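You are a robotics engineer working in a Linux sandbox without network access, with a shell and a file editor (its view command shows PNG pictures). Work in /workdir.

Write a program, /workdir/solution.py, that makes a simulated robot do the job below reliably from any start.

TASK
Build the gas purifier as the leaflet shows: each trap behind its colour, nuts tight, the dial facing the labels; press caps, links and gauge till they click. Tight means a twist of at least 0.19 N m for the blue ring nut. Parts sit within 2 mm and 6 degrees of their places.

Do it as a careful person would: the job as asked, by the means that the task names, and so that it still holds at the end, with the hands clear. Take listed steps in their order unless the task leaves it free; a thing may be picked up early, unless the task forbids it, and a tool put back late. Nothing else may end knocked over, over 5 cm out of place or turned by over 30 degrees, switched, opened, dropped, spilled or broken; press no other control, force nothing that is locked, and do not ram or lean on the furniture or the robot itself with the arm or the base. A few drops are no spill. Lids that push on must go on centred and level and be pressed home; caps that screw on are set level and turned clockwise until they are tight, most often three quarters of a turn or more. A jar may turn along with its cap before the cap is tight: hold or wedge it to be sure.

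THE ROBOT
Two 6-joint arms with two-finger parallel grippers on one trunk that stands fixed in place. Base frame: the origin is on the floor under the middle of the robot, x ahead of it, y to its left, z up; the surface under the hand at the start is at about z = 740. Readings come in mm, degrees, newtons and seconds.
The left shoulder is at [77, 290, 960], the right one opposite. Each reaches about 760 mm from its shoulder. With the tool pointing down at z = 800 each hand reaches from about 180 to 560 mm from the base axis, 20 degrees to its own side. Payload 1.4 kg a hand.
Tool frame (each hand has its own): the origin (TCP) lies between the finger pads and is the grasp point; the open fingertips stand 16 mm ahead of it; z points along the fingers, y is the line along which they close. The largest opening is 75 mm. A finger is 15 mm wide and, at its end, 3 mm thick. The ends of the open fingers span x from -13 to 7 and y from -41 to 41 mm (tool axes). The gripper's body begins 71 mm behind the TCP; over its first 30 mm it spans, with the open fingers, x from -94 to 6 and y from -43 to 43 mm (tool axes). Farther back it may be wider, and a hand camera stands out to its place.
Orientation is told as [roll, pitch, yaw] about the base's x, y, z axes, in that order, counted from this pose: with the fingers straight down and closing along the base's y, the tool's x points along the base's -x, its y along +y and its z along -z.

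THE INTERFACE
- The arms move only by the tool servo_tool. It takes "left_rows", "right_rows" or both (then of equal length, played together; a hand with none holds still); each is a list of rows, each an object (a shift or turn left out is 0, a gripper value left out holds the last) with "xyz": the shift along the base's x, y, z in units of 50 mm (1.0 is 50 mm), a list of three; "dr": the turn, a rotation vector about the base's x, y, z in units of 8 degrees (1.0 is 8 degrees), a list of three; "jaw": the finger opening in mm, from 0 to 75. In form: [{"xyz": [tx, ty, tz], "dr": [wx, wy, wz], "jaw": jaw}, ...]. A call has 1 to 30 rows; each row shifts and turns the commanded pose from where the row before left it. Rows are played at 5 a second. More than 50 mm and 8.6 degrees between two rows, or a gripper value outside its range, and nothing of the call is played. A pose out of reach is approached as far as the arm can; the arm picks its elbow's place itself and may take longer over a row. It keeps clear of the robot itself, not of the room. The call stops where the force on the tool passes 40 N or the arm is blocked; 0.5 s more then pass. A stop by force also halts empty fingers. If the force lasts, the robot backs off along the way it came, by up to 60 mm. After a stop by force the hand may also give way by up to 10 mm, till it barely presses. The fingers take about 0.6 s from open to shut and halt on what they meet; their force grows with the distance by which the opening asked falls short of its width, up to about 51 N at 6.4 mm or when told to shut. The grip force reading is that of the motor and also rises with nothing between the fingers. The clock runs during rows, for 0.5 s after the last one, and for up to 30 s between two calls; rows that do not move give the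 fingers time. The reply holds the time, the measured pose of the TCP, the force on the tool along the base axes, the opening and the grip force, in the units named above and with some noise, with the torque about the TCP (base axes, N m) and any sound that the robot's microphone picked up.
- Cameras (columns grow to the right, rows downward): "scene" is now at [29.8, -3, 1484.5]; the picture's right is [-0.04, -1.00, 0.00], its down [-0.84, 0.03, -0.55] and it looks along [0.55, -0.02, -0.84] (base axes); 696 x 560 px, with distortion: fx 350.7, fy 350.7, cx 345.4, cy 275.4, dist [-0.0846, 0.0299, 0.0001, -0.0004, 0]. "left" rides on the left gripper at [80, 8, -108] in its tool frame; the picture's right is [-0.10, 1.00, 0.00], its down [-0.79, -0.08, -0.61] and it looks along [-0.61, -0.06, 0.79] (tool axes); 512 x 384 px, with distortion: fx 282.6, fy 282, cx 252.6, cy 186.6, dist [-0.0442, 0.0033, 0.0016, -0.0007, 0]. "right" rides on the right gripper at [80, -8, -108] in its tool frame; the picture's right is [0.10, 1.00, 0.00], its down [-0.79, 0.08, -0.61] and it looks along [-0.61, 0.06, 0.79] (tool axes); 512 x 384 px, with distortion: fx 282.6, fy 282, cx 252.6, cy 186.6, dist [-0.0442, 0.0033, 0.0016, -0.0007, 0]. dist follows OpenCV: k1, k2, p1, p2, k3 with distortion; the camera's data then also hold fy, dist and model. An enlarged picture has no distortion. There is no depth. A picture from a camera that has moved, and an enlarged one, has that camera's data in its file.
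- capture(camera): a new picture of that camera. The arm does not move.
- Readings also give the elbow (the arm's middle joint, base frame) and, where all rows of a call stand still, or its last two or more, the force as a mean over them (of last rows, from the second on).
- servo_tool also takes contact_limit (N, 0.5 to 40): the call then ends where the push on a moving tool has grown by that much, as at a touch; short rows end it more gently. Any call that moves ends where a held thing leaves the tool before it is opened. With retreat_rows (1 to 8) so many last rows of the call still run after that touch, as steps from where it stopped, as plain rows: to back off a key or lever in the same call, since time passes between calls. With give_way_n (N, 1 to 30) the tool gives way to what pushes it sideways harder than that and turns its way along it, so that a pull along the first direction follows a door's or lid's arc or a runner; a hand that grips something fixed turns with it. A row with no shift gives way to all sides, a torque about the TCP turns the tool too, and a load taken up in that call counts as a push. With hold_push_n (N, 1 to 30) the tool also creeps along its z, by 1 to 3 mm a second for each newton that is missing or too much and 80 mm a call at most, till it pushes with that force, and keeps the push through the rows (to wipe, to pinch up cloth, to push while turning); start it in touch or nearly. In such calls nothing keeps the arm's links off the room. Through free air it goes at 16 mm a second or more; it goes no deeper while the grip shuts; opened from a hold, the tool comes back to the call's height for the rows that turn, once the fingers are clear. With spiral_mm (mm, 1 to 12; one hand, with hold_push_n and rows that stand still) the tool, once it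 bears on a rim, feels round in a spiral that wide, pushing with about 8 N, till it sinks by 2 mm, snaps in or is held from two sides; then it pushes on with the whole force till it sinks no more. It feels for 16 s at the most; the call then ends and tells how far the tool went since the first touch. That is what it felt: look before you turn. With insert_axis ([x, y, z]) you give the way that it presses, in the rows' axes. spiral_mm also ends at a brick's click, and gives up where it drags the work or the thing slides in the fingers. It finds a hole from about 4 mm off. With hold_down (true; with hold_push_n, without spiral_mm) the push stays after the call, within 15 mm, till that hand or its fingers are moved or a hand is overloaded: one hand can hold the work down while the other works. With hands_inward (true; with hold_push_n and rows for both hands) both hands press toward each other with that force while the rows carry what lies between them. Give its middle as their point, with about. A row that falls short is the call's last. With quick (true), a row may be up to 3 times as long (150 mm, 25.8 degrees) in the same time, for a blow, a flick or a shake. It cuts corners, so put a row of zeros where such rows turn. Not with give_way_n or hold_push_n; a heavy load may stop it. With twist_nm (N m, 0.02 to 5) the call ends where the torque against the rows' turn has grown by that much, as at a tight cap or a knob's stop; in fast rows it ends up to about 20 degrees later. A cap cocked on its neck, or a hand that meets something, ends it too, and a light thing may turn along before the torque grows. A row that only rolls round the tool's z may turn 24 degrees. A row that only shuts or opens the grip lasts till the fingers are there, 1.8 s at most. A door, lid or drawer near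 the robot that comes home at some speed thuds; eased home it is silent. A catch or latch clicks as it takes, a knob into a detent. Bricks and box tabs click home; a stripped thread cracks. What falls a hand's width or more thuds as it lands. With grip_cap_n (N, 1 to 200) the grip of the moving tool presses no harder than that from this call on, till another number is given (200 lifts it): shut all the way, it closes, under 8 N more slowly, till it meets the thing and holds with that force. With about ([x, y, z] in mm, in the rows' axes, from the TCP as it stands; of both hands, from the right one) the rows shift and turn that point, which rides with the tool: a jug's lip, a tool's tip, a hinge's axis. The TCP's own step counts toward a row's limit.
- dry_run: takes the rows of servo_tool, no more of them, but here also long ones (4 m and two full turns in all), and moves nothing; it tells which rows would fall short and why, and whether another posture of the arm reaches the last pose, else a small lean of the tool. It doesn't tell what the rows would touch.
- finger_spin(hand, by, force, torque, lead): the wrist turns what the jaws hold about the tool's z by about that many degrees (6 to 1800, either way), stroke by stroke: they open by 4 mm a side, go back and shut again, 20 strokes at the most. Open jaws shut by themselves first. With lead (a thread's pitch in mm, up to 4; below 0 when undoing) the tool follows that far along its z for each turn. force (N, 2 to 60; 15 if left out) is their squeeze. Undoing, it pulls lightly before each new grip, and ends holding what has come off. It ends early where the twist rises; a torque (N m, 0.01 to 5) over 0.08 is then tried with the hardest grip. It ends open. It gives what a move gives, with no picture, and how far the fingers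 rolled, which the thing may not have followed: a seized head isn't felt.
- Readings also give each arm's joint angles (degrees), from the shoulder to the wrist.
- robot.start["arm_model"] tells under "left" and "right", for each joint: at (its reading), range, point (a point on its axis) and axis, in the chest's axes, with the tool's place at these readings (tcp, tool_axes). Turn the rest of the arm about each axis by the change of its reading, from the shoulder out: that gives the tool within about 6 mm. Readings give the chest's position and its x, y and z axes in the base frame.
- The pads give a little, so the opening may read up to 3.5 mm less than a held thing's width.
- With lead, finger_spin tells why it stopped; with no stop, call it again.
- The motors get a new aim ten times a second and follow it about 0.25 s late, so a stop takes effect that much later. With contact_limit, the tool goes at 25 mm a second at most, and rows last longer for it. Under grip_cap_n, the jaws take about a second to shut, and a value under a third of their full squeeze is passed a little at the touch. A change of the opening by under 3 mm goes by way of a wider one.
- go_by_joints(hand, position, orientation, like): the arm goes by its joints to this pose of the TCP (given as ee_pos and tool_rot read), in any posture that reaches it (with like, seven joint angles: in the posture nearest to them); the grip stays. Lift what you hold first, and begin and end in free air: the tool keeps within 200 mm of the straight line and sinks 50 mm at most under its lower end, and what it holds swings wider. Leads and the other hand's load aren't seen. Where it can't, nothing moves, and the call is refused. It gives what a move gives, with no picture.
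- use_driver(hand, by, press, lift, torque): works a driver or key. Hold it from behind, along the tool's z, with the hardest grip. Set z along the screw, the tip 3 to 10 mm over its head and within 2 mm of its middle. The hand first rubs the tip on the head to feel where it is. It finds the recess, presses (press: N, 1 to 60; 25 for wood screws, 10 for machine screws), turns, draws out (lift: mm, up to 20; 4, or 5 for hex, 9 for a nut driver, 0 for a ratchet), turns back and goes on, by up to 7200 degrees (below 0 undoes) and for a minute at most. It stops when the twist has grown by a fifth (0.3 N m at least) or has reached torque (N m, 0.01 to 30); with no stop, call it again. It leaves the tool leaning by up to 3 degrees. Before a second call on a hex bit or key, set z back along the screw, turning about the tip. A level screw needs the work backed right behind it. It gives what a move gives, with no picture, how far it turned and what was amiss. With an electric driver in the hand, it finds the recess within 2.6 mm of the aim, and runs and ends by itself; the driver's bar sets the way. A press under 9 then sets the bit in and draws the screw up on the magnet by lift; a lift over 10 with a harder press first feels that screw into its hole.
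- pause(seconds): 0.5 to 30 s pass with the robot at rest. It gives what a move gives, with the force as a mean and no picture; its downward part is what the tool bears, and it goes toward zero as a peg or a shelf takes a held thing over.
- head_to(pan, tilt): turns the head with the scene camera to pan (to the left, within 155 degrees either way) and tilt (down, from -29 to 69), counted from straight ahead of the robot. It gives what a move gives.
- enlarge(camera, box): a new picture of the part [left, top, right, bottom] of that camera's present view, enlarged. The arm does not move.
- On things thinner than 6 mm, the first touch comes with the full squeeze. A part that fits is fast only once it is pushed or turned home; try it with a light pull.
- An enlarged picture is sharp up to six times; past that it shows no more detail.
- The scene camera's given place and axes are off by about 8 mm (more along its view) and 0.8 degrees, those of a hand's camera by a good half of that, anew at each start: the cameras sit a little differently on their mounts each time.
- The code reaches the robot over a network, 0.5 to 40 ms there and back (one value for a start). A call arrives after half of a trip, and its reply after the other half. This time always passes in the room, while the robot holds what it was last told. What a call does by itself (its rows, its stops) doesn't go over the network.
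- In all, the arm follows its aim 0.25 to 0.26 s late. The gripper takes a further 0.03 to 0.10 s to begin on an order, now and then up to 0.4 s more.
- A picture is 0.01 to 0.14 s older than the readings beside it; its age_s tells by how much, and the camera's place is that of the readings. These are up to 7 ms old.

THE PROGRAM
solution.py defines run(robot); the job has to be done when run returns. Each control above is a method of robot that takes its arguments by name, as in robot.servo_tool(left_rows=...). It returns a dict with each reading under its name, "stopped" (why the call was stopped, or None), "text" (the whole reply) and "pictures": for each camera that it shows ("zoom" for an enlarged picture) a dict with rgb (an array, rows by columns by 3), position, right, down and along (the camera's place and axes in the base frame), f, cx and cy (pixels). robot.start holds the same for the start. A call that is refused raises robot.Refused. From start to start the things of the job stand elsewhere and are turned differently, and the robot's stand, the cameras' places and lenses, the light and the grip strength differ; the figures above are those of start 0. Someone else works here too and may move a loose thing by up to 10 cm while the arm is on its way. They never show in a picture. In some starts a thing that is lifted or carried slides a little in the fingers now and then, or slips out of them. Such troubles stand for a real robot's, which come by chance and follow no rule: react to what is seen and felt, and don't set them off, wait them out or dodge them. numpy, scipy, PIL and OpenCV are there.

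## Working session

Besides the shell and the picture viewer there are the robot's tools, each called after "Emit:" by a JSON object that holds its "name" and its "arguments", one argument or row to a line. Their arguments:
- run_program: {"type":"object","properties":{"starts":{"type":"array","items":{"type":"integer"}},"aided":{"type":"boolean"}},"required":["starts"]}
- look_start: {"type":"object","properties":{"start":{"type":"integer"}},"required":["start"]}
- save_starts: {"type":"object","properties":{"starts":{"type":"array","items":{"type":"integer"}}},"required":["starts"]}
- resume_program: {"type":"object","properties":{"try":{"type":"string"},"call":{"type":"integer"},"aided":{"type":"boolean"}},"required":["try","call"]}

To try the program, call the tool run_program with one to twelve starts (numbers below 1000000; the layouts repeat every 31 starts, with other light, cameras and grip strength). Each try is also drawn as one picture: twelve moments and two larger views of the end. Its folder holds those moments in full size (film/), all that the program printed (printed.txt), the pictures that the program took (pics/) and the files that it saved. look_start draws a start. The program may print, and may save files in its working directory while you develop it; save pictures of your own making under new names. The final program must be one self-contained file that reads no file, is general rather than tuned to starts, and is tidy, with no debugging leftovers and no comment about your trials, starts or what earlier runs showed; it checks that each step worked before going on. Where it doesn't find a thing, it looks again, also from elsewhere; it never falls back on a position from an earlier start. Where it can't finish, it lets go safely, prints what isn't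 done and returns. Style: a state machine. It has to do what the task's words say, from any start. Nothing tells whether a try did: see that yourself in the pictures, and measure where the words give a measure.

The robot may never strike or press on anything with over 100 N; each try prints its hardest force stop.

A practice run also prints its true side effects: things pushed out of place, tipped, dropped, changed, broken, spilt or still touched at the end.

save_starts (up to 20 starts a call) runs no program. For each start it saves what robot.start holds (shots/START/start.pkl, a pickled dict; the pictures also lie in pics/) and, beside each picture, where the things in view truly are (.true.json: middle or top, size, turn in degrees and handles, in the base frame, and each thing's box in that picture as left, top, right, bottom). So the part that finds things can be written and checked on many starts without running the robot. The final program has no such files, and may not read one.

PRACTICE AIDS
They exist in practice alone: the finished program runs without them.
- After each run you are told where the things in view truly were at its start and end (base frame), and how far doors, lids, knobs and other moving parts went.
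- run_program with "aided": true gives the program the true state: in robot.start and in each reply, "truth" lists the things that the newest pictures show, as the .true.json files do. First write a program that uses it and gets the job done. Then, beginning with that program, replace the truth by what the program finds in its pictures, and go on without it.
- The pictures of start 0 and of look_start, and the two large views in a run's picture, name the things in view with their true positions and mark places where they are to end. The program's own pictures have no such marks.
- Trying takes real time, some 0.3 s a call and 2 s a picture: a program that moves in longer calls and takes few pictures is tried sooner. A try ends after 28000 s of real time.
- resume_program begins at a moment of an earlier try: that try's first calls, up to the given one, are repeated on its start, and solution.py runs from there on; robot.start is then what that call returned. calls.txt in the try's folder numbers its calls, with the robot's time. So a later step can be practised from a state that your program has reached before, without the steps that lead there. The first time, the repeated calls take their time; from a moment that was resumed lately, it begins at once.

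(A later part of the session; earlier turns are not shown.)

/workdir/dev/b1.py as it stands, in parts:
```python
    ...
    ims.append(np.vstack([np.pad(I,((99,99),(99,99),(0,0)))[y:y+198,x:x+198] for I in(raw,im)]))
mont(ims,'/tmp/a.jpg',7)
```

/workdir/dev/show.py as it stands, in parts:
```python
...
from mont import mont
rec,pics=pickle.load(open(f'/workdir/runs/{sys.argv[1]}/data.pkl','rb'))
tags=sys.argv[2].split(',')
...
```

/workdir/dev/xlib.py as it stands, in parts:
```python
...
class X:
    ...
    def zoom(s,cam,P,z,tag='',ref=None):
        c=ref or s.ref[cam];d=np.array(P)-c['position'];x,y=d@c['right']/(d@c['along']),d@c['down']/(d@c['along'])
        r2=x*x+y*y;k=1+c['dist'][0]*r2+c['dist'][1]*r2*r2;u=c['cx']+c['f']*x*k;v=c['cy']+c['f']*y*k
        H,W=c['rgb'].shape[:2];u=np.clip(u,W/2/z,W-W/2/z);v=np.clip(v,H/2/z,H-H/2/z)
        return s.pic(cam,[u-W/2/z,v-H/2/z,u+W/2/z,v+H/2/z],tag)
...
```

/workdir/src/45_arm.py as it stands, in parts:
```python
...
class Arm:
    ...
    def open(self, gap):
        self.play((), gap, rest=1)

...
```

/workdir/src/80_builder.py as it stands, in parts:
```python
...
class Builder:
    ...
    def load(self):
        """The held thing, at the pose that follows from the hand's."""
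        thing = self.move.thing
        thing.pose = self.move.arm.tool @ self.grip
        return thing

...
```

Emit:
{"name": "run_program", "arguments": {
  "starts": [249,250,252,255,257,259,262,266,269,271,275,276]
}}

```text
start 249: the program ran to its end; ended at 1823 s after 1599 calls; force stops 0; side effects: none; picture: runs/047_start249/film.png
truly, at the start (base frame, mm): purifier plate middle [566.0, 91.0, 763.0], turned -89.0 degrees; seal disc middle [453.0, 481.0, 757.0], turned -90.0 degrees; orange moisture trap middle [533.0, 347.0, 793.0], turned -67.0 degrees; clear guard sleeve middle [354.0, 384.0, 785.0], turned -178.0 degrees; seal disc middle [453.0, 405.0, 757.0], turned -90.0 degrees; green oxygen trap middle [559.0, 560.0, 785.0], turned 175.0 degrees; clear guard sleeve middle [613.0, 405.0, 793.0], turned -90.0 degrees; seal disc middle [453.0, 329.0, 757.0], turned -90.0 degrees; black hydrocarbon trap middle [530.0, 423.0, 793.0], turned -60.0 degrees; clear guard sleeve middle [613.0, 329.0, 793.0], turned -90.0 degrees; blue ring nut middle [457.0, -129.0, 757.0], turned -90.0 degrees; sleeve cap middle [559.0, -283.0, 755.0], turned -67.0 degrees; blue ring nut middle [457.0, -205.0, 757.0], turned -90.0 degrees; sleeve cap middle [439.0, -45.0, 747.0], turned 168.0 degrees; blue ring nut middle [457.0, -281.0, 757.0], turned -90.0 degrees; sleeve cap middle [593.0, -392.0, 747.0], turned 51.0 degrees
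truly, at the end (base frame, mm): purifier plate middle [565.0, 91.0, 763.0], turned -89.0 degrees; seal disc middle [592.0, 91.0, 770.0], turned -124.0 degrees; orange moisture trap middle [590.0, 175.0, 818.0], turned -88.0 degrees; clear guard sleeve middle [593.0, 7.0, 823.0], turned 101.0 degrees; seal disc middle [591.0, 175.0, 770.0], turned -152.0 degrees; green oxygen trap middle [591.0, 91.0, 818.0], turned 125.0 degrees; clear guard sleeve middle [591.0, 91.0, 823.0], turned -123.0 degrees; black hydrocarbon trap middle [592.0, 7.0, 818.0], turned -82.0 degrees; clear guard sleeve middle [589.0, 175.0, 823.0], turned -100.0 degrees; blue ring nut middle [592.0, 7.0, 776.0], turned -110.0 degrees; sleeve cap middle [593.0, 7.0, 866.0], turned -36.0 degrees; blue ring nut middle [591.0, 91.0, 776.0], turned -40.0 degrees; sleeve cap middle [591.0, 91.0, 866.0], turned -171.0 degrees; blue ring nut middle [590.0, 175.0, 776.0], turned -10.0 degrees; sleeve cap middle [589.0, 175.0, 866.0], turned 131.0 degrees; copper link middle [536.0, 49.0, 783.0], turned -89.0 degrees
Setback (carry): the seal sits badly in the fingers
Setback (approach): the nut is not where it was
The purifier is built.

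start 250: the program ran to its end; ended at 2163 s after 1817 calls; force stops 0; side effects: none; picture: runs/047_start250/film.png
truly, at the start (base frame, mm): purifier plate middle [451.0, 69.0, 763.0], turned -177.0 degrees; seal disc middle [403.0, 431.0, 757.0], turned -90.0 degrees; orange moisture trap middle [483.0, 279.0, 793.0], turned -90.0 degrees; clear guard sleeve middle [279.0, 359.0, 759.0], turned -96.0 degrees; seal disc middle [403.0, 355.0, 757.0], turned -90.0 degrees; green oxygen trap middle [483.0, 431.0, 793.0], turned -90.0 degrees; clear guard sleeve middle [563.0, 355.0, 793.0], turned -90.0 degrees; seal disc middle [403.0, 279.0, 757.0], turned -90.0 degrees; black hydrocarbon trap middle [478.0, 341.0, 793.0], turned 151.0 degrees; clear guard sleeve middle [306.0, 203.0, 785.0], turned 150.0 degrees; blue ring nut middle [409.0, -152.0, 757.0], turned -50.0 degrees; sleeve cap middle [512.0, -96.0, 747.0], turned -59.0 degrees; blue ring nut middle [407.0, -255.0, 757.0], turned -90.0 degrees; sleeve cap middle [670.0, -298.0, 747.0], turned -60.0 degrees; blue ring nut middle [407.0, -331.0, 757.0], turned -90.0 degrees; sleeve cap middle [571.0, -385.0, 751.0], turned -101.0 degrees
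truly, at the end (base frame, mm): purifier plate middle [451.0, 68.0, 763.0], turned -177.0 degrees; seal disc middle [452.0, 42.0, 770.0], turned 128.0 degrees; orange moisture trap middle [535.0, 46.0, 818.0], turned -128.0 degrees; clear guard sleeve middle [367.0, 38.0, 823.0], turned 43.0 degrees; seal disc middle [536.0, 46.0, 770.0], turned -143.0 degrees; green oxygen trap middle [452.0, 42.0, 818.0], turned -137.0 degrees; clear guard sleeve middle [451.0, 41.0, 823.0], turned -132.0 degrees; seal disc middle [368.0, 38.0, 770.0], turned -96.0 degrees; black hydrocarbon trap middle [368.0, 38.0, 818.0], turned 105.0 degrees; clear guard sleeve middle [535.0, 45.0, 823.0], turned -55.0 degrees; blue ring nut middle [536.0, 46.0, 776.0], turned -27.0 degrees; sleeve cap middle [451.0, 41.0, 866.0], turned -37.0 degrees; blue ring nut middle [452.0, 42.0, 776.0], turned -87.0 degrees; sleeve cap middle [367.0, 38.0, 866.0], turned -17.0 degrees; blue ring nut middle [368.0, 38.0, 776.0], turned -48.0 degrees; sleeve cap middle [535.0, 45.0, 866.0], turned 3.0 degrees
Setback (carry): the seal sits badly in the fingers
Setback (carry): the seal sits badly in the fingers
Setback (carry): the seal sits badly in the fingers
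The purifier is built.

start 252: the program ran to its end; ended at 1841 s after 1659 calls; force stops 0; side effects: none; picture: runs/047_start252/film.png
truly, at the start (base frame, mm): purifier plate middle [513.0, -7.0, 763.0], turned -85.0 degrees; seal disc middle [403.0, 381.0, 757.0], turned -90.0 degrees; orange moisture trap middle [483.0, 229.0, 793.0], turned -90.0 degrees; clear guard sleeve middle [336.0, 469.0, 785.0], turned -113.0 degrees; seal disc middle [403.0, 305.0, 757.0], turned -90.0 degrees; green oxygen trap middle [492.0, 372.0, 793.0], turned 105.0 degrees; clear guard sleeve middle [563.0, 305.0, 793.0], turned -90.0 degrees; seal disc middle [403.0, 229.0, 757.0], turned -90.0 degrees; black hydrocarbon trap middle [483.0, 305.0, 793.0], turned -90.0 degrees; clear guard sleeve middle [373.0, 140.0, 785.0], turned 18.0 degrees; blue ring nut middle [407.0, -229.0, 757.0], turned -90.0 degrees; sleeve cap middle [349.0, -139.0, 747.0], turned 153.0 degrees; blue ring nut middle [407.0, -305.0, 757.0], turned -90.0 degrees; sleeve cap middle [332.0, -332.0, 751.0], turned -98.0 degrees; blue ring nut middle [407.0, -381.0, 757.0], turned -90.0 degrees; sleeve cap middle [664.0, -300.0, 747.0], turned 140.0 degrees
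truly, at the end (base frame, mm): purifier plate middle [512.0, -7.0, 763.0], turned -85.0 degrees; seal disc middle [546.0, -89.0, 770.0], turned 158.0 degrees; orange moisture trap middle [530.0, 79.0, 818.0], turned -105.0 degrees; clear guard sleeve middle [530.0, 78.0, 823.0], turned -163.0 degrees; seal disc middle [530.0, 78.0, 770.0], turned -127.0 degrees; green oxygen trap middle [538.0, -5.0, 818.0], turned 61.0 degrees; clear guard sleeve middle [537.0, -5.0, 823.0], turned -130.0 degrees; seal disc middle [538.0, -5.0, 770.0], turned -111.0 degrees; black hydrocarbon trap middle [545.0, -89.0, 818.0], turned -156.0 degrees; clear guard sleeve middle [545.0, -89.0, 823.0], turned -18.0 degrees; blue ring nut middle [538.0, -5.0, 776.0], turned -125.0 degrees; sleeve cap middle [545.0, -89.0, 866.0], turned 148.0 degrees; blue ring nut middle [530.0, 79.0, 776.0], turned -24.0 degrees; sleeve cap middle [530.0, 78.0, 866.0], turned -5.0 degrees; blue ring nut middle [545.0, -89.0, 776.0], turned -25.0 degrees; sleeve cap middle [537.0, -5.0, 866.0], turned 175.0 degrees
Setback (approach): the seal is not where it was
Setback (press): stopped in row 4 (right hand): the arm was blocked (hand on something outside); the commanded pose is now the measured one
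The purifier is built.

start 255: the program ran to its end; ended at 1812 s after 1570 calls; force stops 0; side effects: none; picture: runs/047_start255/film.png
truly, at the start (base frame, mm): purifier plate middle [386.0, 15.0, 763.0], turned 16.0 degrees; seal disc middle [353.0, 431.0, 757.0], turned -90.0 degrees; orange moisture trap middle [496.0, 161.0, 785.0], turned -179.0 degrees; clear guard sleeve middle [235.0, 357.0, 759.0], turned 94.0 degrees; seal disc middle [353.0, 355.0, 757.0], turned -90.0 degrees; green oxygen trap middle [433.0, 431.0, 793.0], turned -90.0 degrees; clear guard sleeve middle [441.0, 494.0, 785.0], turned 106.0 degrees; seal disc middle [353.0, 279.0, 757.0], turned -90.0 degrees; black hydrocarbon trap middle [416.0, 355.0, 793.0], turned -14.0 degrees; clear guard sleeve middle [295.0, 194.0, 785.0], turned -48.0 degrees; blue ring nut middle [357.0, -179.0, 757.0], turned -90.0 degrees; sleeve cap middle [478.0, -406.0, 747.0], turned 138.0 degrees; blue ring nut middle [357.0, -255.0, 757.0], turned -90.0 degrees; sleeve cap middle [479.0, -260.0, 755.0], turned -23.0 degrees; blue ring nut middle [357.0, -331.0, 757.0], turned -90.0 degrees; sleeve cap middle [596.0, -405.0, 747.0], turned -118.0 degrees
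truly, at the end (base frame, mm): purifier plate middle [385.0, 15.0, 763.0], turned 17.0 degrees; seal disc middle [378.0, 41.0, 770.0], turned 107.0 degrees; orange moisture trap middle [297.0, 16.0, 818.0], turned 108.0 degrees; clear guard sleeve middle [297.0, 15.0, 823.0], turned 171.0 degrees; seal disc middle [297.0, 16.0, 770.0], turned 74.0 degrees; green oxygen trap middle [378.0, 40.0, 818.0], turned -123.0 degrees; clear guard sleeve middle [458.0, 64.0, 823.0], turned 47.0 degrees; seal disc middle [458.0, 65.0, 770.0], turned -92.0 degrees; black hydrocarbon trap middle [458.0, 64.0, 818.0], turned -56.0 degrees; clear guard sleeve middle [377.0, 40.0, 823.0], turned -60.0 degrees; blue ring nut middle [458.0, 65.0, 776.0], turned -52.0 degrees; sleeve cap middle [377.0, 40.0, 866.0], turned -155.0 degrees; blue ring nut middle [378.0, 40.0, 776.0], turned -84.0 degrees; sleeve cap middle [297.0, 15.0, 866.0], turned 34.0 degrees; blue ring nut middle [297.0, 16.0, 776.0], turned -32.0 degrees; sleeve cap middle [458.0, 64.0, 866.0], turned -61.0 degrees
Setback (carry): the seal sits badly in the fingers
Setback (carry): the seal sits badly in the fingers
The purifier is built.

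start 257: the program ran to its end; ended at 1862 s after 1543 calls; force stops 0; side effects: none; picture: runs/047_start257/film.png
truly, at the start (base frame, mm): purifier plate middle [413.0, 55.0, 763.0], turned -176.0 degrees; seal disc middle [403.0, 431.0, 757.0], turned -90.0 degrees; orange moisture trap middle [483.0, 279.0, 793.0], turned -90.0 degrees; clear guard sleeve middle [352.0, 511.0, 785.0], turned -5.0 degrees; seal disc middle [403.0, 355.0, 757.0], turned -90.0 degrees; green oxygen trap middle [464.0, 456.0, 793.0], turned -141.0 degrees; clear guard sleeve middle [609.0, 156.0, 785.0], turned 85.0 degrees; seal disc middle [403.0, 279.0, 757.0], turned -90.0 degrees; black hydrocarbon trap middle [483.0, 355.0, 793.0], turned -90.0 degrees; clear guard sleeve middle [318.0, 221.0, 785.0], turned -161.0 degrees; blue ring nut middle [407.0, -179.0, 757.0], turned -90.0 degrees; sleeve cap middle [645.0, -274.0, 747.0], turned 135.0 degrees; blue ring nut middle [407.0, -255.0, 757.0], turned -90.0 degrees; sleeve cap middle [299.0, -208.0, 747.0], turned -115.0 degrees; blue ring nut middle [407.0, -331.0, 757.0], turned -90.0 degrees; sleeve cap middle [530.0, -404.0, 747.0], turned -38.0 degrees
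truly, at the end (base frame, mm): purifier plate middle [413.0, 55.0, 763.0], turned -176.0 degrees; seal disc middle [331.0, 24.0, 770.0], turned -157.0 degrees; orange moisture trap middle [498.0, 34.0, 818.0], turned -126.0 degrees; clear guard sleeve middle [415.0, 29.0, 823.0], turned -84.0 degrees; seal disc middle [498.0, 35.0, 770.0], turned 93.0 degrees; green oxygen trap middle [414.0, 29.0, 818.0], turned 163.0 degrees; clear guard sleeve middle [330.0, 24.0, 823.0], turned 58.0 degrees; seal disc middle [415.0, 29.0, 770.0], turned -36.0 degrees; black hydrocarbon trap middle [330.0, 24.0, 818.0], turned -145.0 degrees; clear guard sleeve middle [497.0, 35.0, 823.0], turned -83.0 degrees; blue ring nut middle [498.0, 35.0, 776.0], turned -129.0 degrees; sleeve cap middle [330.0, 24.0, 866.0], turned -172.0 degrees; blue ring nut middle [414.0, 30.0, 776.0], turned -74.0 degrees; sleeve cap middle [497.0, 35.0, 866.0], turned 48.0 degrees; blue ring nut middle [330.0, 24.0, 776.0], turned -57.0 degrees; sleeve cap middle [415.0, 29.0, 866.0], turned 8.0 degrees
Setback (carry): stopped in row 7 (right hand): the held thing left the tool; the commanded pose is now the measured one
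Setback (approach): the cap is not where it was
The purifier is built.

start 259: the program ran to its end; ended at 1912 s after 1666 calls; force stops 0; side effects: none; picture: runs/047_start259/film.png
truly, at the start (base frame, mm): purifier plate middle [408.0, -36.0, 763.0], turned 165.0 degrees; seal disc middle [403.0, 331.0, 757.0], turned -90.0 degrees; orange moisture trap middle [483.0, 179.0, 793.0], turned -90.0 degrees; clear guard sleeve middle [294.0, 305.0, 785.0], turned 27.0 degrees; seal disc middle [403.0, 255.0, 757.0], turned -90.0 degrees; green oxygen trap middle [483.0, 331.0, 793.0], turned -90.0 degrees; clear guard sleeve middle [563.0, 255.0, 793.0], turned -90.0 degrees; seal disc middle [403.0, 179.0, 757.0], turned -90.0 degrees; black hydrocarbon trap middle [486.0, 276.0, 793.0], turned -18.0 degrees; clear guard sleeve middle [290.0, 182.0, 759.0], turned -87.0 degrees; blue ring nut middle [407.0, -279.0, 757.0], turned -90.0 degrees; sleeve cap middle [641.0, -319.0, 747.0], turned 74.0 degrees; blue ring nut middle [407.0, -355.0, 757.0], turned -90.0 degrees; sleeve cap middle [310.0, -294.0, 747.0], turned 5.0 degrees; blue ring nut middle [408.0, -450.0, 757.0], turned -105.0 degrees; sleeve cap middle [572.0, -521.0, 747.0], turned -63.0 degrees
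truly, at the end (base frame, mm): purifier plate middle [406.0, -36.0, 763.0], turned 164.0 degrees; seal disc middle [318.0, -39.0, 770.0], turned 109.0 degrees; orange moisture trap middle [479.0, -84.0, 818.0], turned -125.0 degrees; clear guard sleeve middle [479.0, -85.0, 823.0], turned -27.0 degrees; seal disc middle [399.0, -62.0, 770.0], turned -127.0 degrees; green oxygen trap middle [398.0, -62.0, 818.0], turned -125.0 degrees; clear guard sleeve middle [398.0, -62.0, 823.0], turned -133.0 degrees; seal disc middle [480.0, -85.0, 770.0], turned -120.0 degrees; black hydrocarbon trap middle [318.0, -39.0, 818.0], turned -73.0 degrees; clear guard sleeve middle [318.0, -39.0, 823.0], turned -110.0 degrees; blue ring nut middle [399.0, -62.0, 776.0], turned -116.0 degrees; sleeve cap middle [318.0, -39.0, 866.0], turned 126.0 degrees; blue ring nut middle [318.0, -39.0, 776.0], turned -16.0 degrees; sleeve cap middle [479.0, -85.0, 866.0], turned 49.0 degrees; blue ring nut middle [479.0, -84.0, 776.0], turned -61.0 degrees; sleeve cap middle [398.0, -62.0, 866.0], turned -8.0 degrees
Setback (carry): the seal sits badly in the fingers
Setback (approach): the cap is not where it was
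The purifier is built.

start 262: the program ran to its end; ended at 1902 s after 1698 calls; force stops 0; side effects: none; picture: runs/047_start262/film.png
truly, at the start (base frame, mm): purifier plate middle [510.0, 50.0, 763.0], turned -90.0 degrees; seal disc middle [403.0, 431.0, 757.0], turned -90.0 degrees; orange moisture trap middle [483.0, 279.0, 793.0], turned -90.0 degrees; clear guard sleeve middle [336.0, 511.0, 785.0], turned -118.0 degrees; seal disc middle [403.0, 355.0, 757.0], turned -90.0 degrees; green oxygen trap middle [483.0, 431.0, 793.0], turned -90.0 degrees; clear guard sleeve middle [312.0, 121.0, 785.0], turned -101.0 degrees; seal disc middle [403.0, 279.0, 757.0], turned -90.0 degrees; black hydrocarbon trap middle [493.0, 335.0, 793.0], turned -2.0 degrees; clear guard sleeve middle [640.0, 98.0, 785.0], turned -162.0 degrees; blue ring nut middle [431.0, -166.0, 757.0], turned -91.0 degrees; sleeve cap middle [482.0, -406.0, 747.0], turned -119.0 degrees; blue ring nut middle [430.0, -242.0, 757.0], turned -91.0 degrees; sleeve cap middle [301.0, -117.0, 747.0], turned -74.0 degrees; blue ring nut middle [428.0, -318.0, 757.0], turned -91.0 degrees; sleeve cap middle [299.0, -273.0, 747.0], turned 98.0 degrees
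truly, at the end (base frame, mm): purifier plate middle [509.0, 49.0, 763.0], turned -90.0 degrees; seal disc middle [535.0, 49.0, 770.0], turned -137.0 degrees; orange moisture trap middle [535.0, 133.0, 818.0], turned -110.0 degrees; clear guard sleeve middle [535.0, 133.0, 823.0], turned 178.0 degrees; seal disc middle [534.0, -35.0, 770.0], turned -166.0 degrees; green oxygen trap middle [535.0, 50.0, 818.0], turned -138.0 degrees; clear guard sleeve middle [534.0, -35.0, 823.0], turned -130.0 degrees; seal disc middle [536.0, 133.0, 770.0], turned -126.0 degrees; black hydrocarbon trap middle [534.0, -35.0, 818.0], turned -91.0 degrees; clear guard sleeve middle [534.0, 49.0, 823.0], turned -142.0 degrees; blue ring nut middle [536.0, 133.0, 776.0], turned -71.0 degrees; sleeve cap middle [534.0, 49.0, 866.0], turned -50.0 degrees; blue ring nut middle [535.0, 49.0, 776.0], turned -142.0 degrees; sleeve cap middle [535.0, 133.0, 866.0], turned -34.0 degrees; blue ring nut middle [534.0, -35.0, 776.0], turned -61.0 degrees; sleeve cap middle [534.0, -35.0, 866.0], turned 123.0 degrees
Setback (carry): the seal sits badly in the fingers
Setback (carry): the seal sits badly in the fingers
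Setback (carry): stopped in row 14 (right hand): the held thing left the tool; the commanded pose is now the measured one
The purifier is built.

start 266: the program ran to its end; ended at 2103 s after 1855 calls; force stops 0; side effects: none; picture: runs/047_start266/film.png
truly, at the start (base frame, mm): purifier plate middle [593.0, -9.0, 763.0], turned -87.0 degrees; seal disc middle [503.0, 381.0, 757.0], turned -90.0 degrees; orange moisture trap middle [583.0, 229.0, 793.0], turned -90.0 degrees; clear guard sleeve middle [450.0, 465.0, 785.0], turned -150.0 degrees; seal disc middle [503.0, 305.0, 757.0], turned -90.0 degrees; green oxygen trap middle [566.0, 465.0, 785.0], turned 96.0 degrees; clear guard sleeve middle [417.0, 345.0, 785.0], turned -178.0 degrees; seal disc middle [503.0, 229.0, 757.0], turned -90.0 degrees; black hydrocarbon trap middle [583.0, 305.0, 793.0], turned -90.0 degrees; clear guard sleeve middle [750.0, -37.0, 785.0], turned 159.0 degrees; blue ring nut middle [496.0, -220.0, 757.0], turned -90.0 degrees; sleeve cap middle [566.0, -458.0, 747.0], turned -84.0 degrees; blue ring nut middle [496.0, -296.0, 757.0], turned -90.0 degrees; sleeve cap middle [701.0, -292.0, 752.0], turned -102.0 degrees; blue ring nut middle [495.0, -372.0, 757.0], turned -90.0 degrees; sleeve cap middle [758.0, -459.0, 747.0], turned -13.0 degrees
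truly, at the end (base frame, mm): purifier plate middle [536.0, 8.0, 763.0], turned -90.0 degrees; seal disc middle [562.0, -77.0, 770.0], turned -162.0 degrees; orange moisture trap middle [562.0, 92.0, 818.0], turned -99.0 degrees; clear guard sleeve middle [561.0, 8.0, 823.0], turned 141.0 degrees; green oxygen trap middle [562.0, 8.0, 818.0], turned 36.0 degrees; clear guard sleeve middle [562.0, -76.0, 823.0], turned -74.0 degrees; black hydrocarbon trap middle [562.0, -76.0, 818.0], turned 173.0 degrees; clear guard sleeve middle [562.0, 92.0, 823.0], turned 163.0 degrees; blue ring nut middle [562.0, 8.0, 776.0], turned -102.0 degrees; sleeve cap middle [562.0, -76.0, 866.0], turned -44.0 degrees; blue ring nut middle [562.0, 92.0, 776.0], turned 10.0 degrees; sleeve cap middle [562.0, 92.0, 866.0], turned 173.0 degrees; blue ring nut middle [562.0, -76.0, 776.0], turned -150.0 degrees; sleeve cap middle [561.0, 8.0, 866.0], turned 22.0 degrees; copper link middle [506.0, 50.0, 783.0], turned -90.0 degrees; copper link middle [506.0, -34.0, 783.0], turned -90.0 degrees
Setback (carry): the seal sits badly in the fingers
Setback (tighten): the fingers missed the nut
Setback (carry): stopped in row 26 (right hand): the held thing left the tool; the commanded pose is now the measured one
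The purifier is built.

start 269: the program ran to its end; ended at 2688 s after 2362 calls; force stops 0; side effects: none; picture: runs/047_start269/film.png
truly, at the start (base frame, mm): purifier plate middle [501.0, 31.0, 763.0], turned 95.0 degrees; seal disc middle [403.0, 431.0, 757.0], turned -90.0 degrees; orange moisture trap middle [473.0, 183.0, 770.0], turned 48.0 degrees; clear guard sleeve middle [309.0, 447.0, 785.0], turned -71.0 degrees; seal disc middle [403.0, 355.0, 757.0], turned -90.0 degrees; green oxygen trap middle [465.0, 491.0, 785.0], turned 43.0 degrees; seal disc middle [403.0, 279.0, 757.0], turned -90.0 degrees; black hydrocarbon trap middle [483.0, 355.0, 793.0], turned -90.0 degrees; clear guard sleeve middle [626.0, 128.0, 785.0], turned -76.0 degrees; blue ring nut middle [407.0, -179.0, 757.0], turned -90.0 degrees; sleeve cap middle [479.0, -245.0, 754.0], turned -178.0 degrees; blue ring nut middle [407.0, -255.0, 757.0], turned -90.0 degrees; sleeve cap middle [496.0, -406.0, 747.0], turned -79.0 degrees; blue ring nut middle [407.0, -331.0, 757.0], turned -90.0 degrees; sleeve cap middle [645.0, -349.0, 747.0], turned -109.0 degrees; copper link middle [562.0, -409.0, 760.0], turned 157.0 degrees
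truly, at the end (base frame, mm): purifier plate middle [441.0, 33.0, 763.0], turned 98.0 degrees; seal disc middle [428.0, -54.0, 770.0], turned -151.0 degrees; orange moisture trap middle [428.0, -54.0, 818.0], turned -35.0 degrees; clear guard sleeve middle [415.0, 28.0, 823.0], turned -144.0 degrees; seal disc middle [404.0, 112.0, 770.0], turned 133.0 degrees; green oxygen trap middle [415.0, 29.0, 818.0], turned -19.0 degrees; clear guard sleeve middle [428.0, -54.0, 823.0], turned -144.0 degrees; seal disc middle [416.0, 29.0, 770.0], turned -111.0 degrees; black hydrocarbon trap middle [403.0, 112.0, 818.0], turned -131.0 degrees; clear guard sleeve middle [403.0, 112.0, 823.0], turned -110.0 degrees; blue ring nut middle [428.0, -54.0, 776.0], turned -121.0 degrees; sleeve cap middle [428.0, -54.0, 866.0], turned -150.0 degrees; blue ring nut middle [416.0, 29.0, 776.0], turned -122.0 degrees; sleeve cap middle [415.0, 28.0, 866.0], turned -31.0 degrees; blue ring nut middle [404.0, 112.0, 776.0], turned -33.0 degrees; sleeve cap middle [403.0, 112.0, 866.0], turned -86.0 degrees
Setback (carry): the seal sits badly in the fingers
Setback (grasp): the fingers missed the cap
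Setback (press): the gauge does not click
Setback (press): the gauge does not click
Setback (press): the gauge does not click
Setback (press): the gauge does not click
Setback (set_down): the gauge does not get down to the table
Setback (set_down): the gauge does not get down to the table
Setback (set_down): the gauge does not get down to the table
Setback (set_down): the gauge does not get down to the table
Setback (set_down): the gauge does not get down to the table
Setback (set_down): the gauge does not get down to the table
Setback (set_down): the gauge does not get down to the table
Setback (set_down): the gauge does not get to its place
Setback (set_down): the gauge does not get to its place
Setback (set_down): the gauge does not get down to the table
Setback (set_down): the gauge does not get to its place
Setback (set_down): the gauge does not get down to the table
Setback (set_down): the gauge does not get to its place
Setback (set_down): the gauge does not get to its place
Setback (set_down): the gauge does not get to its place
Setback (set_down): the gauge does not get down to the table
Setback (set_down): the gauge does not get down to the table
Setback (set_down): the gauge does not get to its place
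Setback (set_down): the gauge does not get to its place
Not done: gauge. Last trouble: the gauge does not get to its place.

start 271: the program ran to its end; ended at 754 s after 801 calls; force stops 0; side effects: none; picture: runs/047_start271/film.png
truly, at the start (base frame, mm): purifier plate middle [560.0, -50.0, 763.0], turned -90.0 degrees; seal disc middle [453.0, 331.0, 757.0], turned -90.0 degrees; orange moisture trap middle [515.0, 178.0, 793.0], turned -74.0 degrees; clear guard sleeve middle [343.0, 338.0, 759.0], turned 95.0 degrees; seal disc middle [453.0, 255.0, 757.0], turned -90.0 degrees; green oxygen trap middle [513.0, 412.0, 785.0], turned 65.0 degrees; clear guard sleeve middle [688.0, 19.0, 785.0], turned 122.0 degrees; seal disc middle [453.0, 179.0, 757.0], turned -90.0 degrees; black hydrocarbon trap middle [533.0, 309.0, 793.0], turned 127.0 degrees; clear guard sleeve middle [415.0, 15.0, 785.0], turned 137.0 degrees; blue ring nut middle [457.0, -279.0, 757.0], turned -90.0 degrees; sleeve cap middle [487.0, -515.0, 747.0], turned -156.0 degrees; blue ring nut middle [457.0, -355.0, 757.0], turned -90.0 degrees; sleeve cap middle [665.0, -338.0, 751.0], turned 123.0 degrees; blue ring nut middle [457.0, -431.0, 757.0], turned -90.0 degrees; sleeve cap middle [425.0, -59.0, 747.0], turned -62.0 degrees
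truly, at the end (base frame, mm): purifier plate middle [560.0, -50.0, 763.0], turned -90.0 degrees; seal disc middle [586.0, -135.0, 770.0], turned -174.0 degrees; orange moisture trap middle [585.0, 34.0, 818.0], turned -94.0 degrees; clear guard sleeve middle [585.0, -51.0, 823.0], turned -176.0 degrees; seal disc middle [585.0, -50.0, 770.0], turned 135.0 degrees; green oxygen trap middle [586.0, -50.0, 818.0], turned -15.0 degrees; clear guard sleeve middle [688.0, 19.0, 785.0], turned 122.0 degrees; seal disc middle [586.0, 34.0, 770.0], turned -104.0 degrees; black hydrocarbon trap middle [586.0, -134.0, 818.0], turned 57.0 degrees; clear guard sleeve middle [585.0, 34.0, 823.0], turned 148.0 degrees; blue ring nut middle [457.0, -279.0, 757.0], turned -90.0 degrees; sleeve cap middle [487.0, -515.0, 747.0], turned -156.0 degrees; blue ring nut middle [457.0, -355.0, 757.0], turned -90.0 degrees; sleeve cap middle [665.0, -338.0, 751.0], turned 123.0 degrees; blue ring nut middle [457.0, -431.0, 757.0], turned -90.0 degrees; sleeve cap middle [425.0, -59.0, 747.0], turned -62.0 degrees
Setback (grasp): the straight way is out of reach
Setback (grasp): the fingers missed the seal
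Setback (grasp): the fingers missed the seal
Setback (grasp): stopped in row 2 (right hand): the held thing left the tool; the commanded pose is now the measured one
Setback (choose): no hand can get at the sleeve
Setback (choose): no hand can get at the sleeve
Setback (choose): no hand can get at the sleeve
Setback (choose): no hand can get at the sleeve
Setback (choose): no hand can get at the sleeve
Setback (choose): no hand can get at the sleeve
Setback (choose): no hand can get at the sleeve
Setback (choose): no hand can get at the sleeve
Setback (choose): no hand can get at the sleeve
Setback (choose): no hand can get at the sleeve
Setback (choose): no hand can get at the sleeve
Setback (choose): no hand can get at the sleeve
Setback (choose): no hand can get at the sleeve
Setback (choose): no hand can get at the sleeve
Setback (choose): no hand can get at the sleeve
Setback (choose): no hand can get at the sleeve
Setback (choose): no hand can get at the sleeve
Setback (choose): no hand can get at the sleeve
Not done: sleeve, nut, nut, nut, cap, cap, cap, link, link, gauge. Last trouble: no hand can get at the sleeve.

start 275: the program ran to its end; ended at 2386 s after 2132 calls; force stops 0; side effects: none; picture: runs/047_start275/film.png
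truly, at the start (base frame, mm): purifier plate middle [596.0, -16.0, 763.0], turned -88.0 degrees; seal disc middle [503.0, 381.0, 757.0], turned -90.0 degrees; orange moisture trap middle [585.0, 240.0, 793.0], turned -163.0 degrees; clear guard sleeve middle [390.0, 238.0, 759.0], turned 92.0 degrees; seal disc middle [503.0, 305.0, 757.0], turned -90.0 degrees; green oxygen trap middle [583.0, 381.0, 793.0], turned -90.0 degrees; clear guard sleeve middle [432.0, 442.0, 785.0], turned 123.0 degrees; seal disc middle [503.0, 229.0, 757.0], turned -90.0 degrees; black hydrocarbon trap middle [579.0, 323.0, 793.0], turned -149.0 degrees; clear guard sleeve middle [475.0, -51.0, 785.0], turned 179.0 degrees; blue ring nut middle [507.0, -229.0, 757.0], turned -90.0 degrees; sleeve cap middle [710.0, -419.0, 751.0], turned -96.0 degrees; blue ring nut middle [507.0, -305.0, 757.0], turned -90.0 degrees; sleeve cap middle [460.0, -137.0, 747.0], turned -46.0 degrees; blue ring nut middle [507.0, -381.0, 757.0], turned -90.0 degrees; sleeve cap middle [403.0, -256.0, 747.0], turned 90.0 degrees
truly, at the end (base frame, mm): purifier plate middle [594.0, -17.0, 763.0], turned -89.0 degrees; seal disc middle [619.0, 67.0, 770.0], turned -140.0 degrees; orange moisture trap middle [619.0, 68.0, 818.0], turned -172.0 degrees; clear guard sleeve middle [618.0, 68.0, 823.0], turned 24.0 degrees; seal disc middle [620.0, -16.0, 770.0], turned -142.0 degrees; green oxygen trap middle [620.0, -17.0, 818.0], turned -120.0 degrees; clear guard sleeve middle [619.0, -17.0, 823.0], turned 48.0 degrees; seal disc middle [622.0, -100.0, 770.0], turned -56.0 degrees; black hydrocarbon trap middle [621.0, -101.0, 818.0], turned 151.0 degrees; clear guard sleeve middle [621.0, -101.0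, 823.0], turned 166.0 degrees; blue ring nut middle [619.0, 68.0, 776.0], turned -46.0 degrees; sleeve cap middle [618.0, 68.0, 866.0], turned -118.0 degrees; blue ring nut middle [620.0, -16.0, 776.0], turned -130.0 degrees; sleeve cap middle [621.0, -101.0, 866.0], turned -45.0 degrees; blue ring nut middle [621.0, -100.0, 776.0], turned -75.0 degrees; sleeve cap middle [619.0, -17.0, 866.0], turned 110.0 degrees
Setback (insert): the seal does not go in
Setback (carry): the seal sits badly in the fingers
Setback (carry): stopped in row 10 (left hand): the held thing left the tool; the commanded pose is now the measured one
Setback (carry): the seal sits badly in the fingers
Setback (grasp): stopped in row 4 (right hand): the held thing left the tool; the commanded pose is now the measured one
Setback (approach): the link is not where it was
Setback (grasp): stopped in row 4 (right hand): the held thing left the tool; the commanded pose is now the measured one
Setback (carry): stopped in row 12 (right hand): the held thing left the tool; the commanded pose is now the measured one
The purifier is built.

start 276: the program ran to its end; ended at 1947 s after 1666 calls; force stops 0; side effects: none; picture: runs/047_start276/film.png
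truly, at the start (base frame, mm): purifier plate middle [464.0, -54.0, 763.0], turned -145.0 degrees; seal disc middle [403.0, 331.0, 757.0], turned -90.0 degrees; orange moisture trap middle [469.0, 165.0, 793.0], turned 128.0 degrees; clear guard sleeve middle [563.0, 331.0, 793.0], turned -90.0 degrees; seal disc middle [403.0, 255.0, 757.0], turned -90.0 degrees; green oxygen trap middle [434.0, 392.0, 785.0], turned 49.0 degrees; clear guard sleeve middle [293.0, 216.0, 759.0], turned 104.0 degrees; seal disc middle [403.0, 179.0, 757.0], turned -90.0 degrees; clear guard sleeve middle [292.0, 371.0, 785.0], turned -93.0 degrees; blue ring nut middle [389.0, -261.0, 757.0], turned -89.0 degrees; sleeve cap middle [328.0, -501.0, 747.0], turned 62.0 degrees; blue ring nut middle [390.0, -337.0, 757.0], turned -89.0 degrees; sleeve cap middle [464.0, -399.0, 755.0], turned -173.0 degrees; blue ring nut middle [391.0, -413.0, 757.0], turned -89.0 degrees; sleeve cap middle [654.0, -407.0, 747.0], turned 62.0 degrees; copper link middle [526.0, -238.0, 768.0], turned 51.0 degrees
truly, at the end (base frame, mm): purifier plate middle [463.0, -53.0, 763.0], turned -145.0 degrees; seal disc middle [409.0, -123.0, 770.0], turned -165.0 degrees; orange moisture trap middle [547.0, -28.0, 818.0], turned 111.0 degrees; clear guard sleeve middle [478.0, -75.0, 823.0], turned 94.0 degrees; seal disc middle [478.0, -75.0, 770.0], turned -125.0 degrees; green oxygen trap middle [478.0, -75.0, 818.0], turned -17.0 degrees; clear guard sleeve middle [408.0, -123.0, 823.0], turned -34.0 degrees; seal disc middle [547.0, -27.0, 770.0], turned -101.0 degrees; black hydrocarbon trap middle [409.0, -123.0, 818.0], turned -25.0 degrees; clear guard sleeve middle [546.0, -28.0, 823.0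], turned 123.0 degrees; blue ring nut middle [409.0, -123.0, 776.0], turned -65.0 degrees; sleeve cap middle [546.0, -28.0, 866.0], turned 125.0 degrees; blue ring nut middle [478.0, -75.0, 776.0], turned -28.0 degrees; sleeve cap middle [478.0, -75.0, 866.0], turned -129.0 degrees; blue ring nut middle [547.0, -27.0, 776.0], turned -33.0 degrees; sleeve cap middle [408.0, -123.0, 866.0], turned 97.0 degrees
The purifier is built.
```

```bash
cd /workdir && python3 - <<'E'
import glob,json,os,numpy as np
d='runs/047_start269'
fs=sorted(glob.glob(d+'/pics/*.json'),key=lambda f:int(os.path.basename(f).split('_')[0]))
cs=[l.split() for l in open(d+'/calls.txt') if 'enlarge' in l]
fs=[f for f in fs if 'zoom' in f];print(len(fs),len(cs))
out=[];prev=None
for f,c in zip(fs,cs):
    j=json.load(open(f));head=j['position'][2]>1350
    if int(c[0])>1560 and int(c[0])<1900:
        if not head and (prev or not out): print('\n',c[0],c[1],os.path.basename(f)[:4],np.round(j['position']),end=' ');out.append(1)
        if not head: print(int(j['f']),end=' ')
    prev=head
E
```

```text
966 966

 1567 1816.4 1630 [250. 130. 814.] 837 265 838 265 838 265 
 1592 1839.8 1655 [242. 264. 908.] 265 379 833 838 265 838 265 838 265 265 835 
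 1629 1873.9 1692 [ 257. -270.  899.] 265 831 839 265 840 265 840 265 265 833 
 1666 1911.7 1730 [ 457. -374.  907.] 265 379 810 731 265 816 265 817 265 
 1699 1948.7 1763 [338.  87. 912.] 265 823 802 265 835 265 835 265 265 824 
 1735 1981.7 1800 [ 415. -326.  921.] 265 379 834 833 265 839 265 839 265 839 265 839 839 839 839 839 839 839 839 839 839 
 1788 2028.5 1853 [465. -21. 974.] 826 265 839 265 839 265 839 265 839 839 839 839 839 839 839 839 839 839 
 1832 2069.1 1897 [463. -19. 970.] 826 265 839 265 839 265 839 265 839 265 839 839 839 839 839 839 839 839 839 839 
 1879 2111.2 1945 [464. -19. 972.] 826 265 839 265 839 265 839 265 839 839 839 839 839 
```

```bash
cd /workdir && cat > dev/m.py <<'E'
import sys,glob,os,cv2,numpy as np,json
# m.py run first_pic i j k.. : montage of the i-th.. pictures from first_pic on
d='/workdir/runs/'+sys.argv[1];n=lambda f:int(os.path.basename(f).split('_')[0])
fs=[f for f in sorted(glob.glob(d+'/pics/*zoom.png'),key=n) if n(f)>=int(sys.argv[2]) and json.load(open(f[:-4]+'.json'))['position'][2]<1350]
ims=[]
for i in sys.argv[3:]:
    f=fs[int(i)];im=cv2.resize(cv2.imread(f),(384,288),interpolation=cv2.INTER_AREA);cv2.putText(im,f'{i}:{n(f)}',(4,18),0,.6,(0,255,255),2);ims.append(im)
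while len(ims)%4: ims.append(ims[0]*0)
cv2.imwrite('/tmp/a.jpg',np.vstack([np.hstack(ims[i:i+4]) for i in range(0,len(ims),4)]),[1,88])
E
python3 dev/m.py 047_start269 1800 2 3 5 7 9 10 11 20 21 27 73 79
```

```text
(no output)
```

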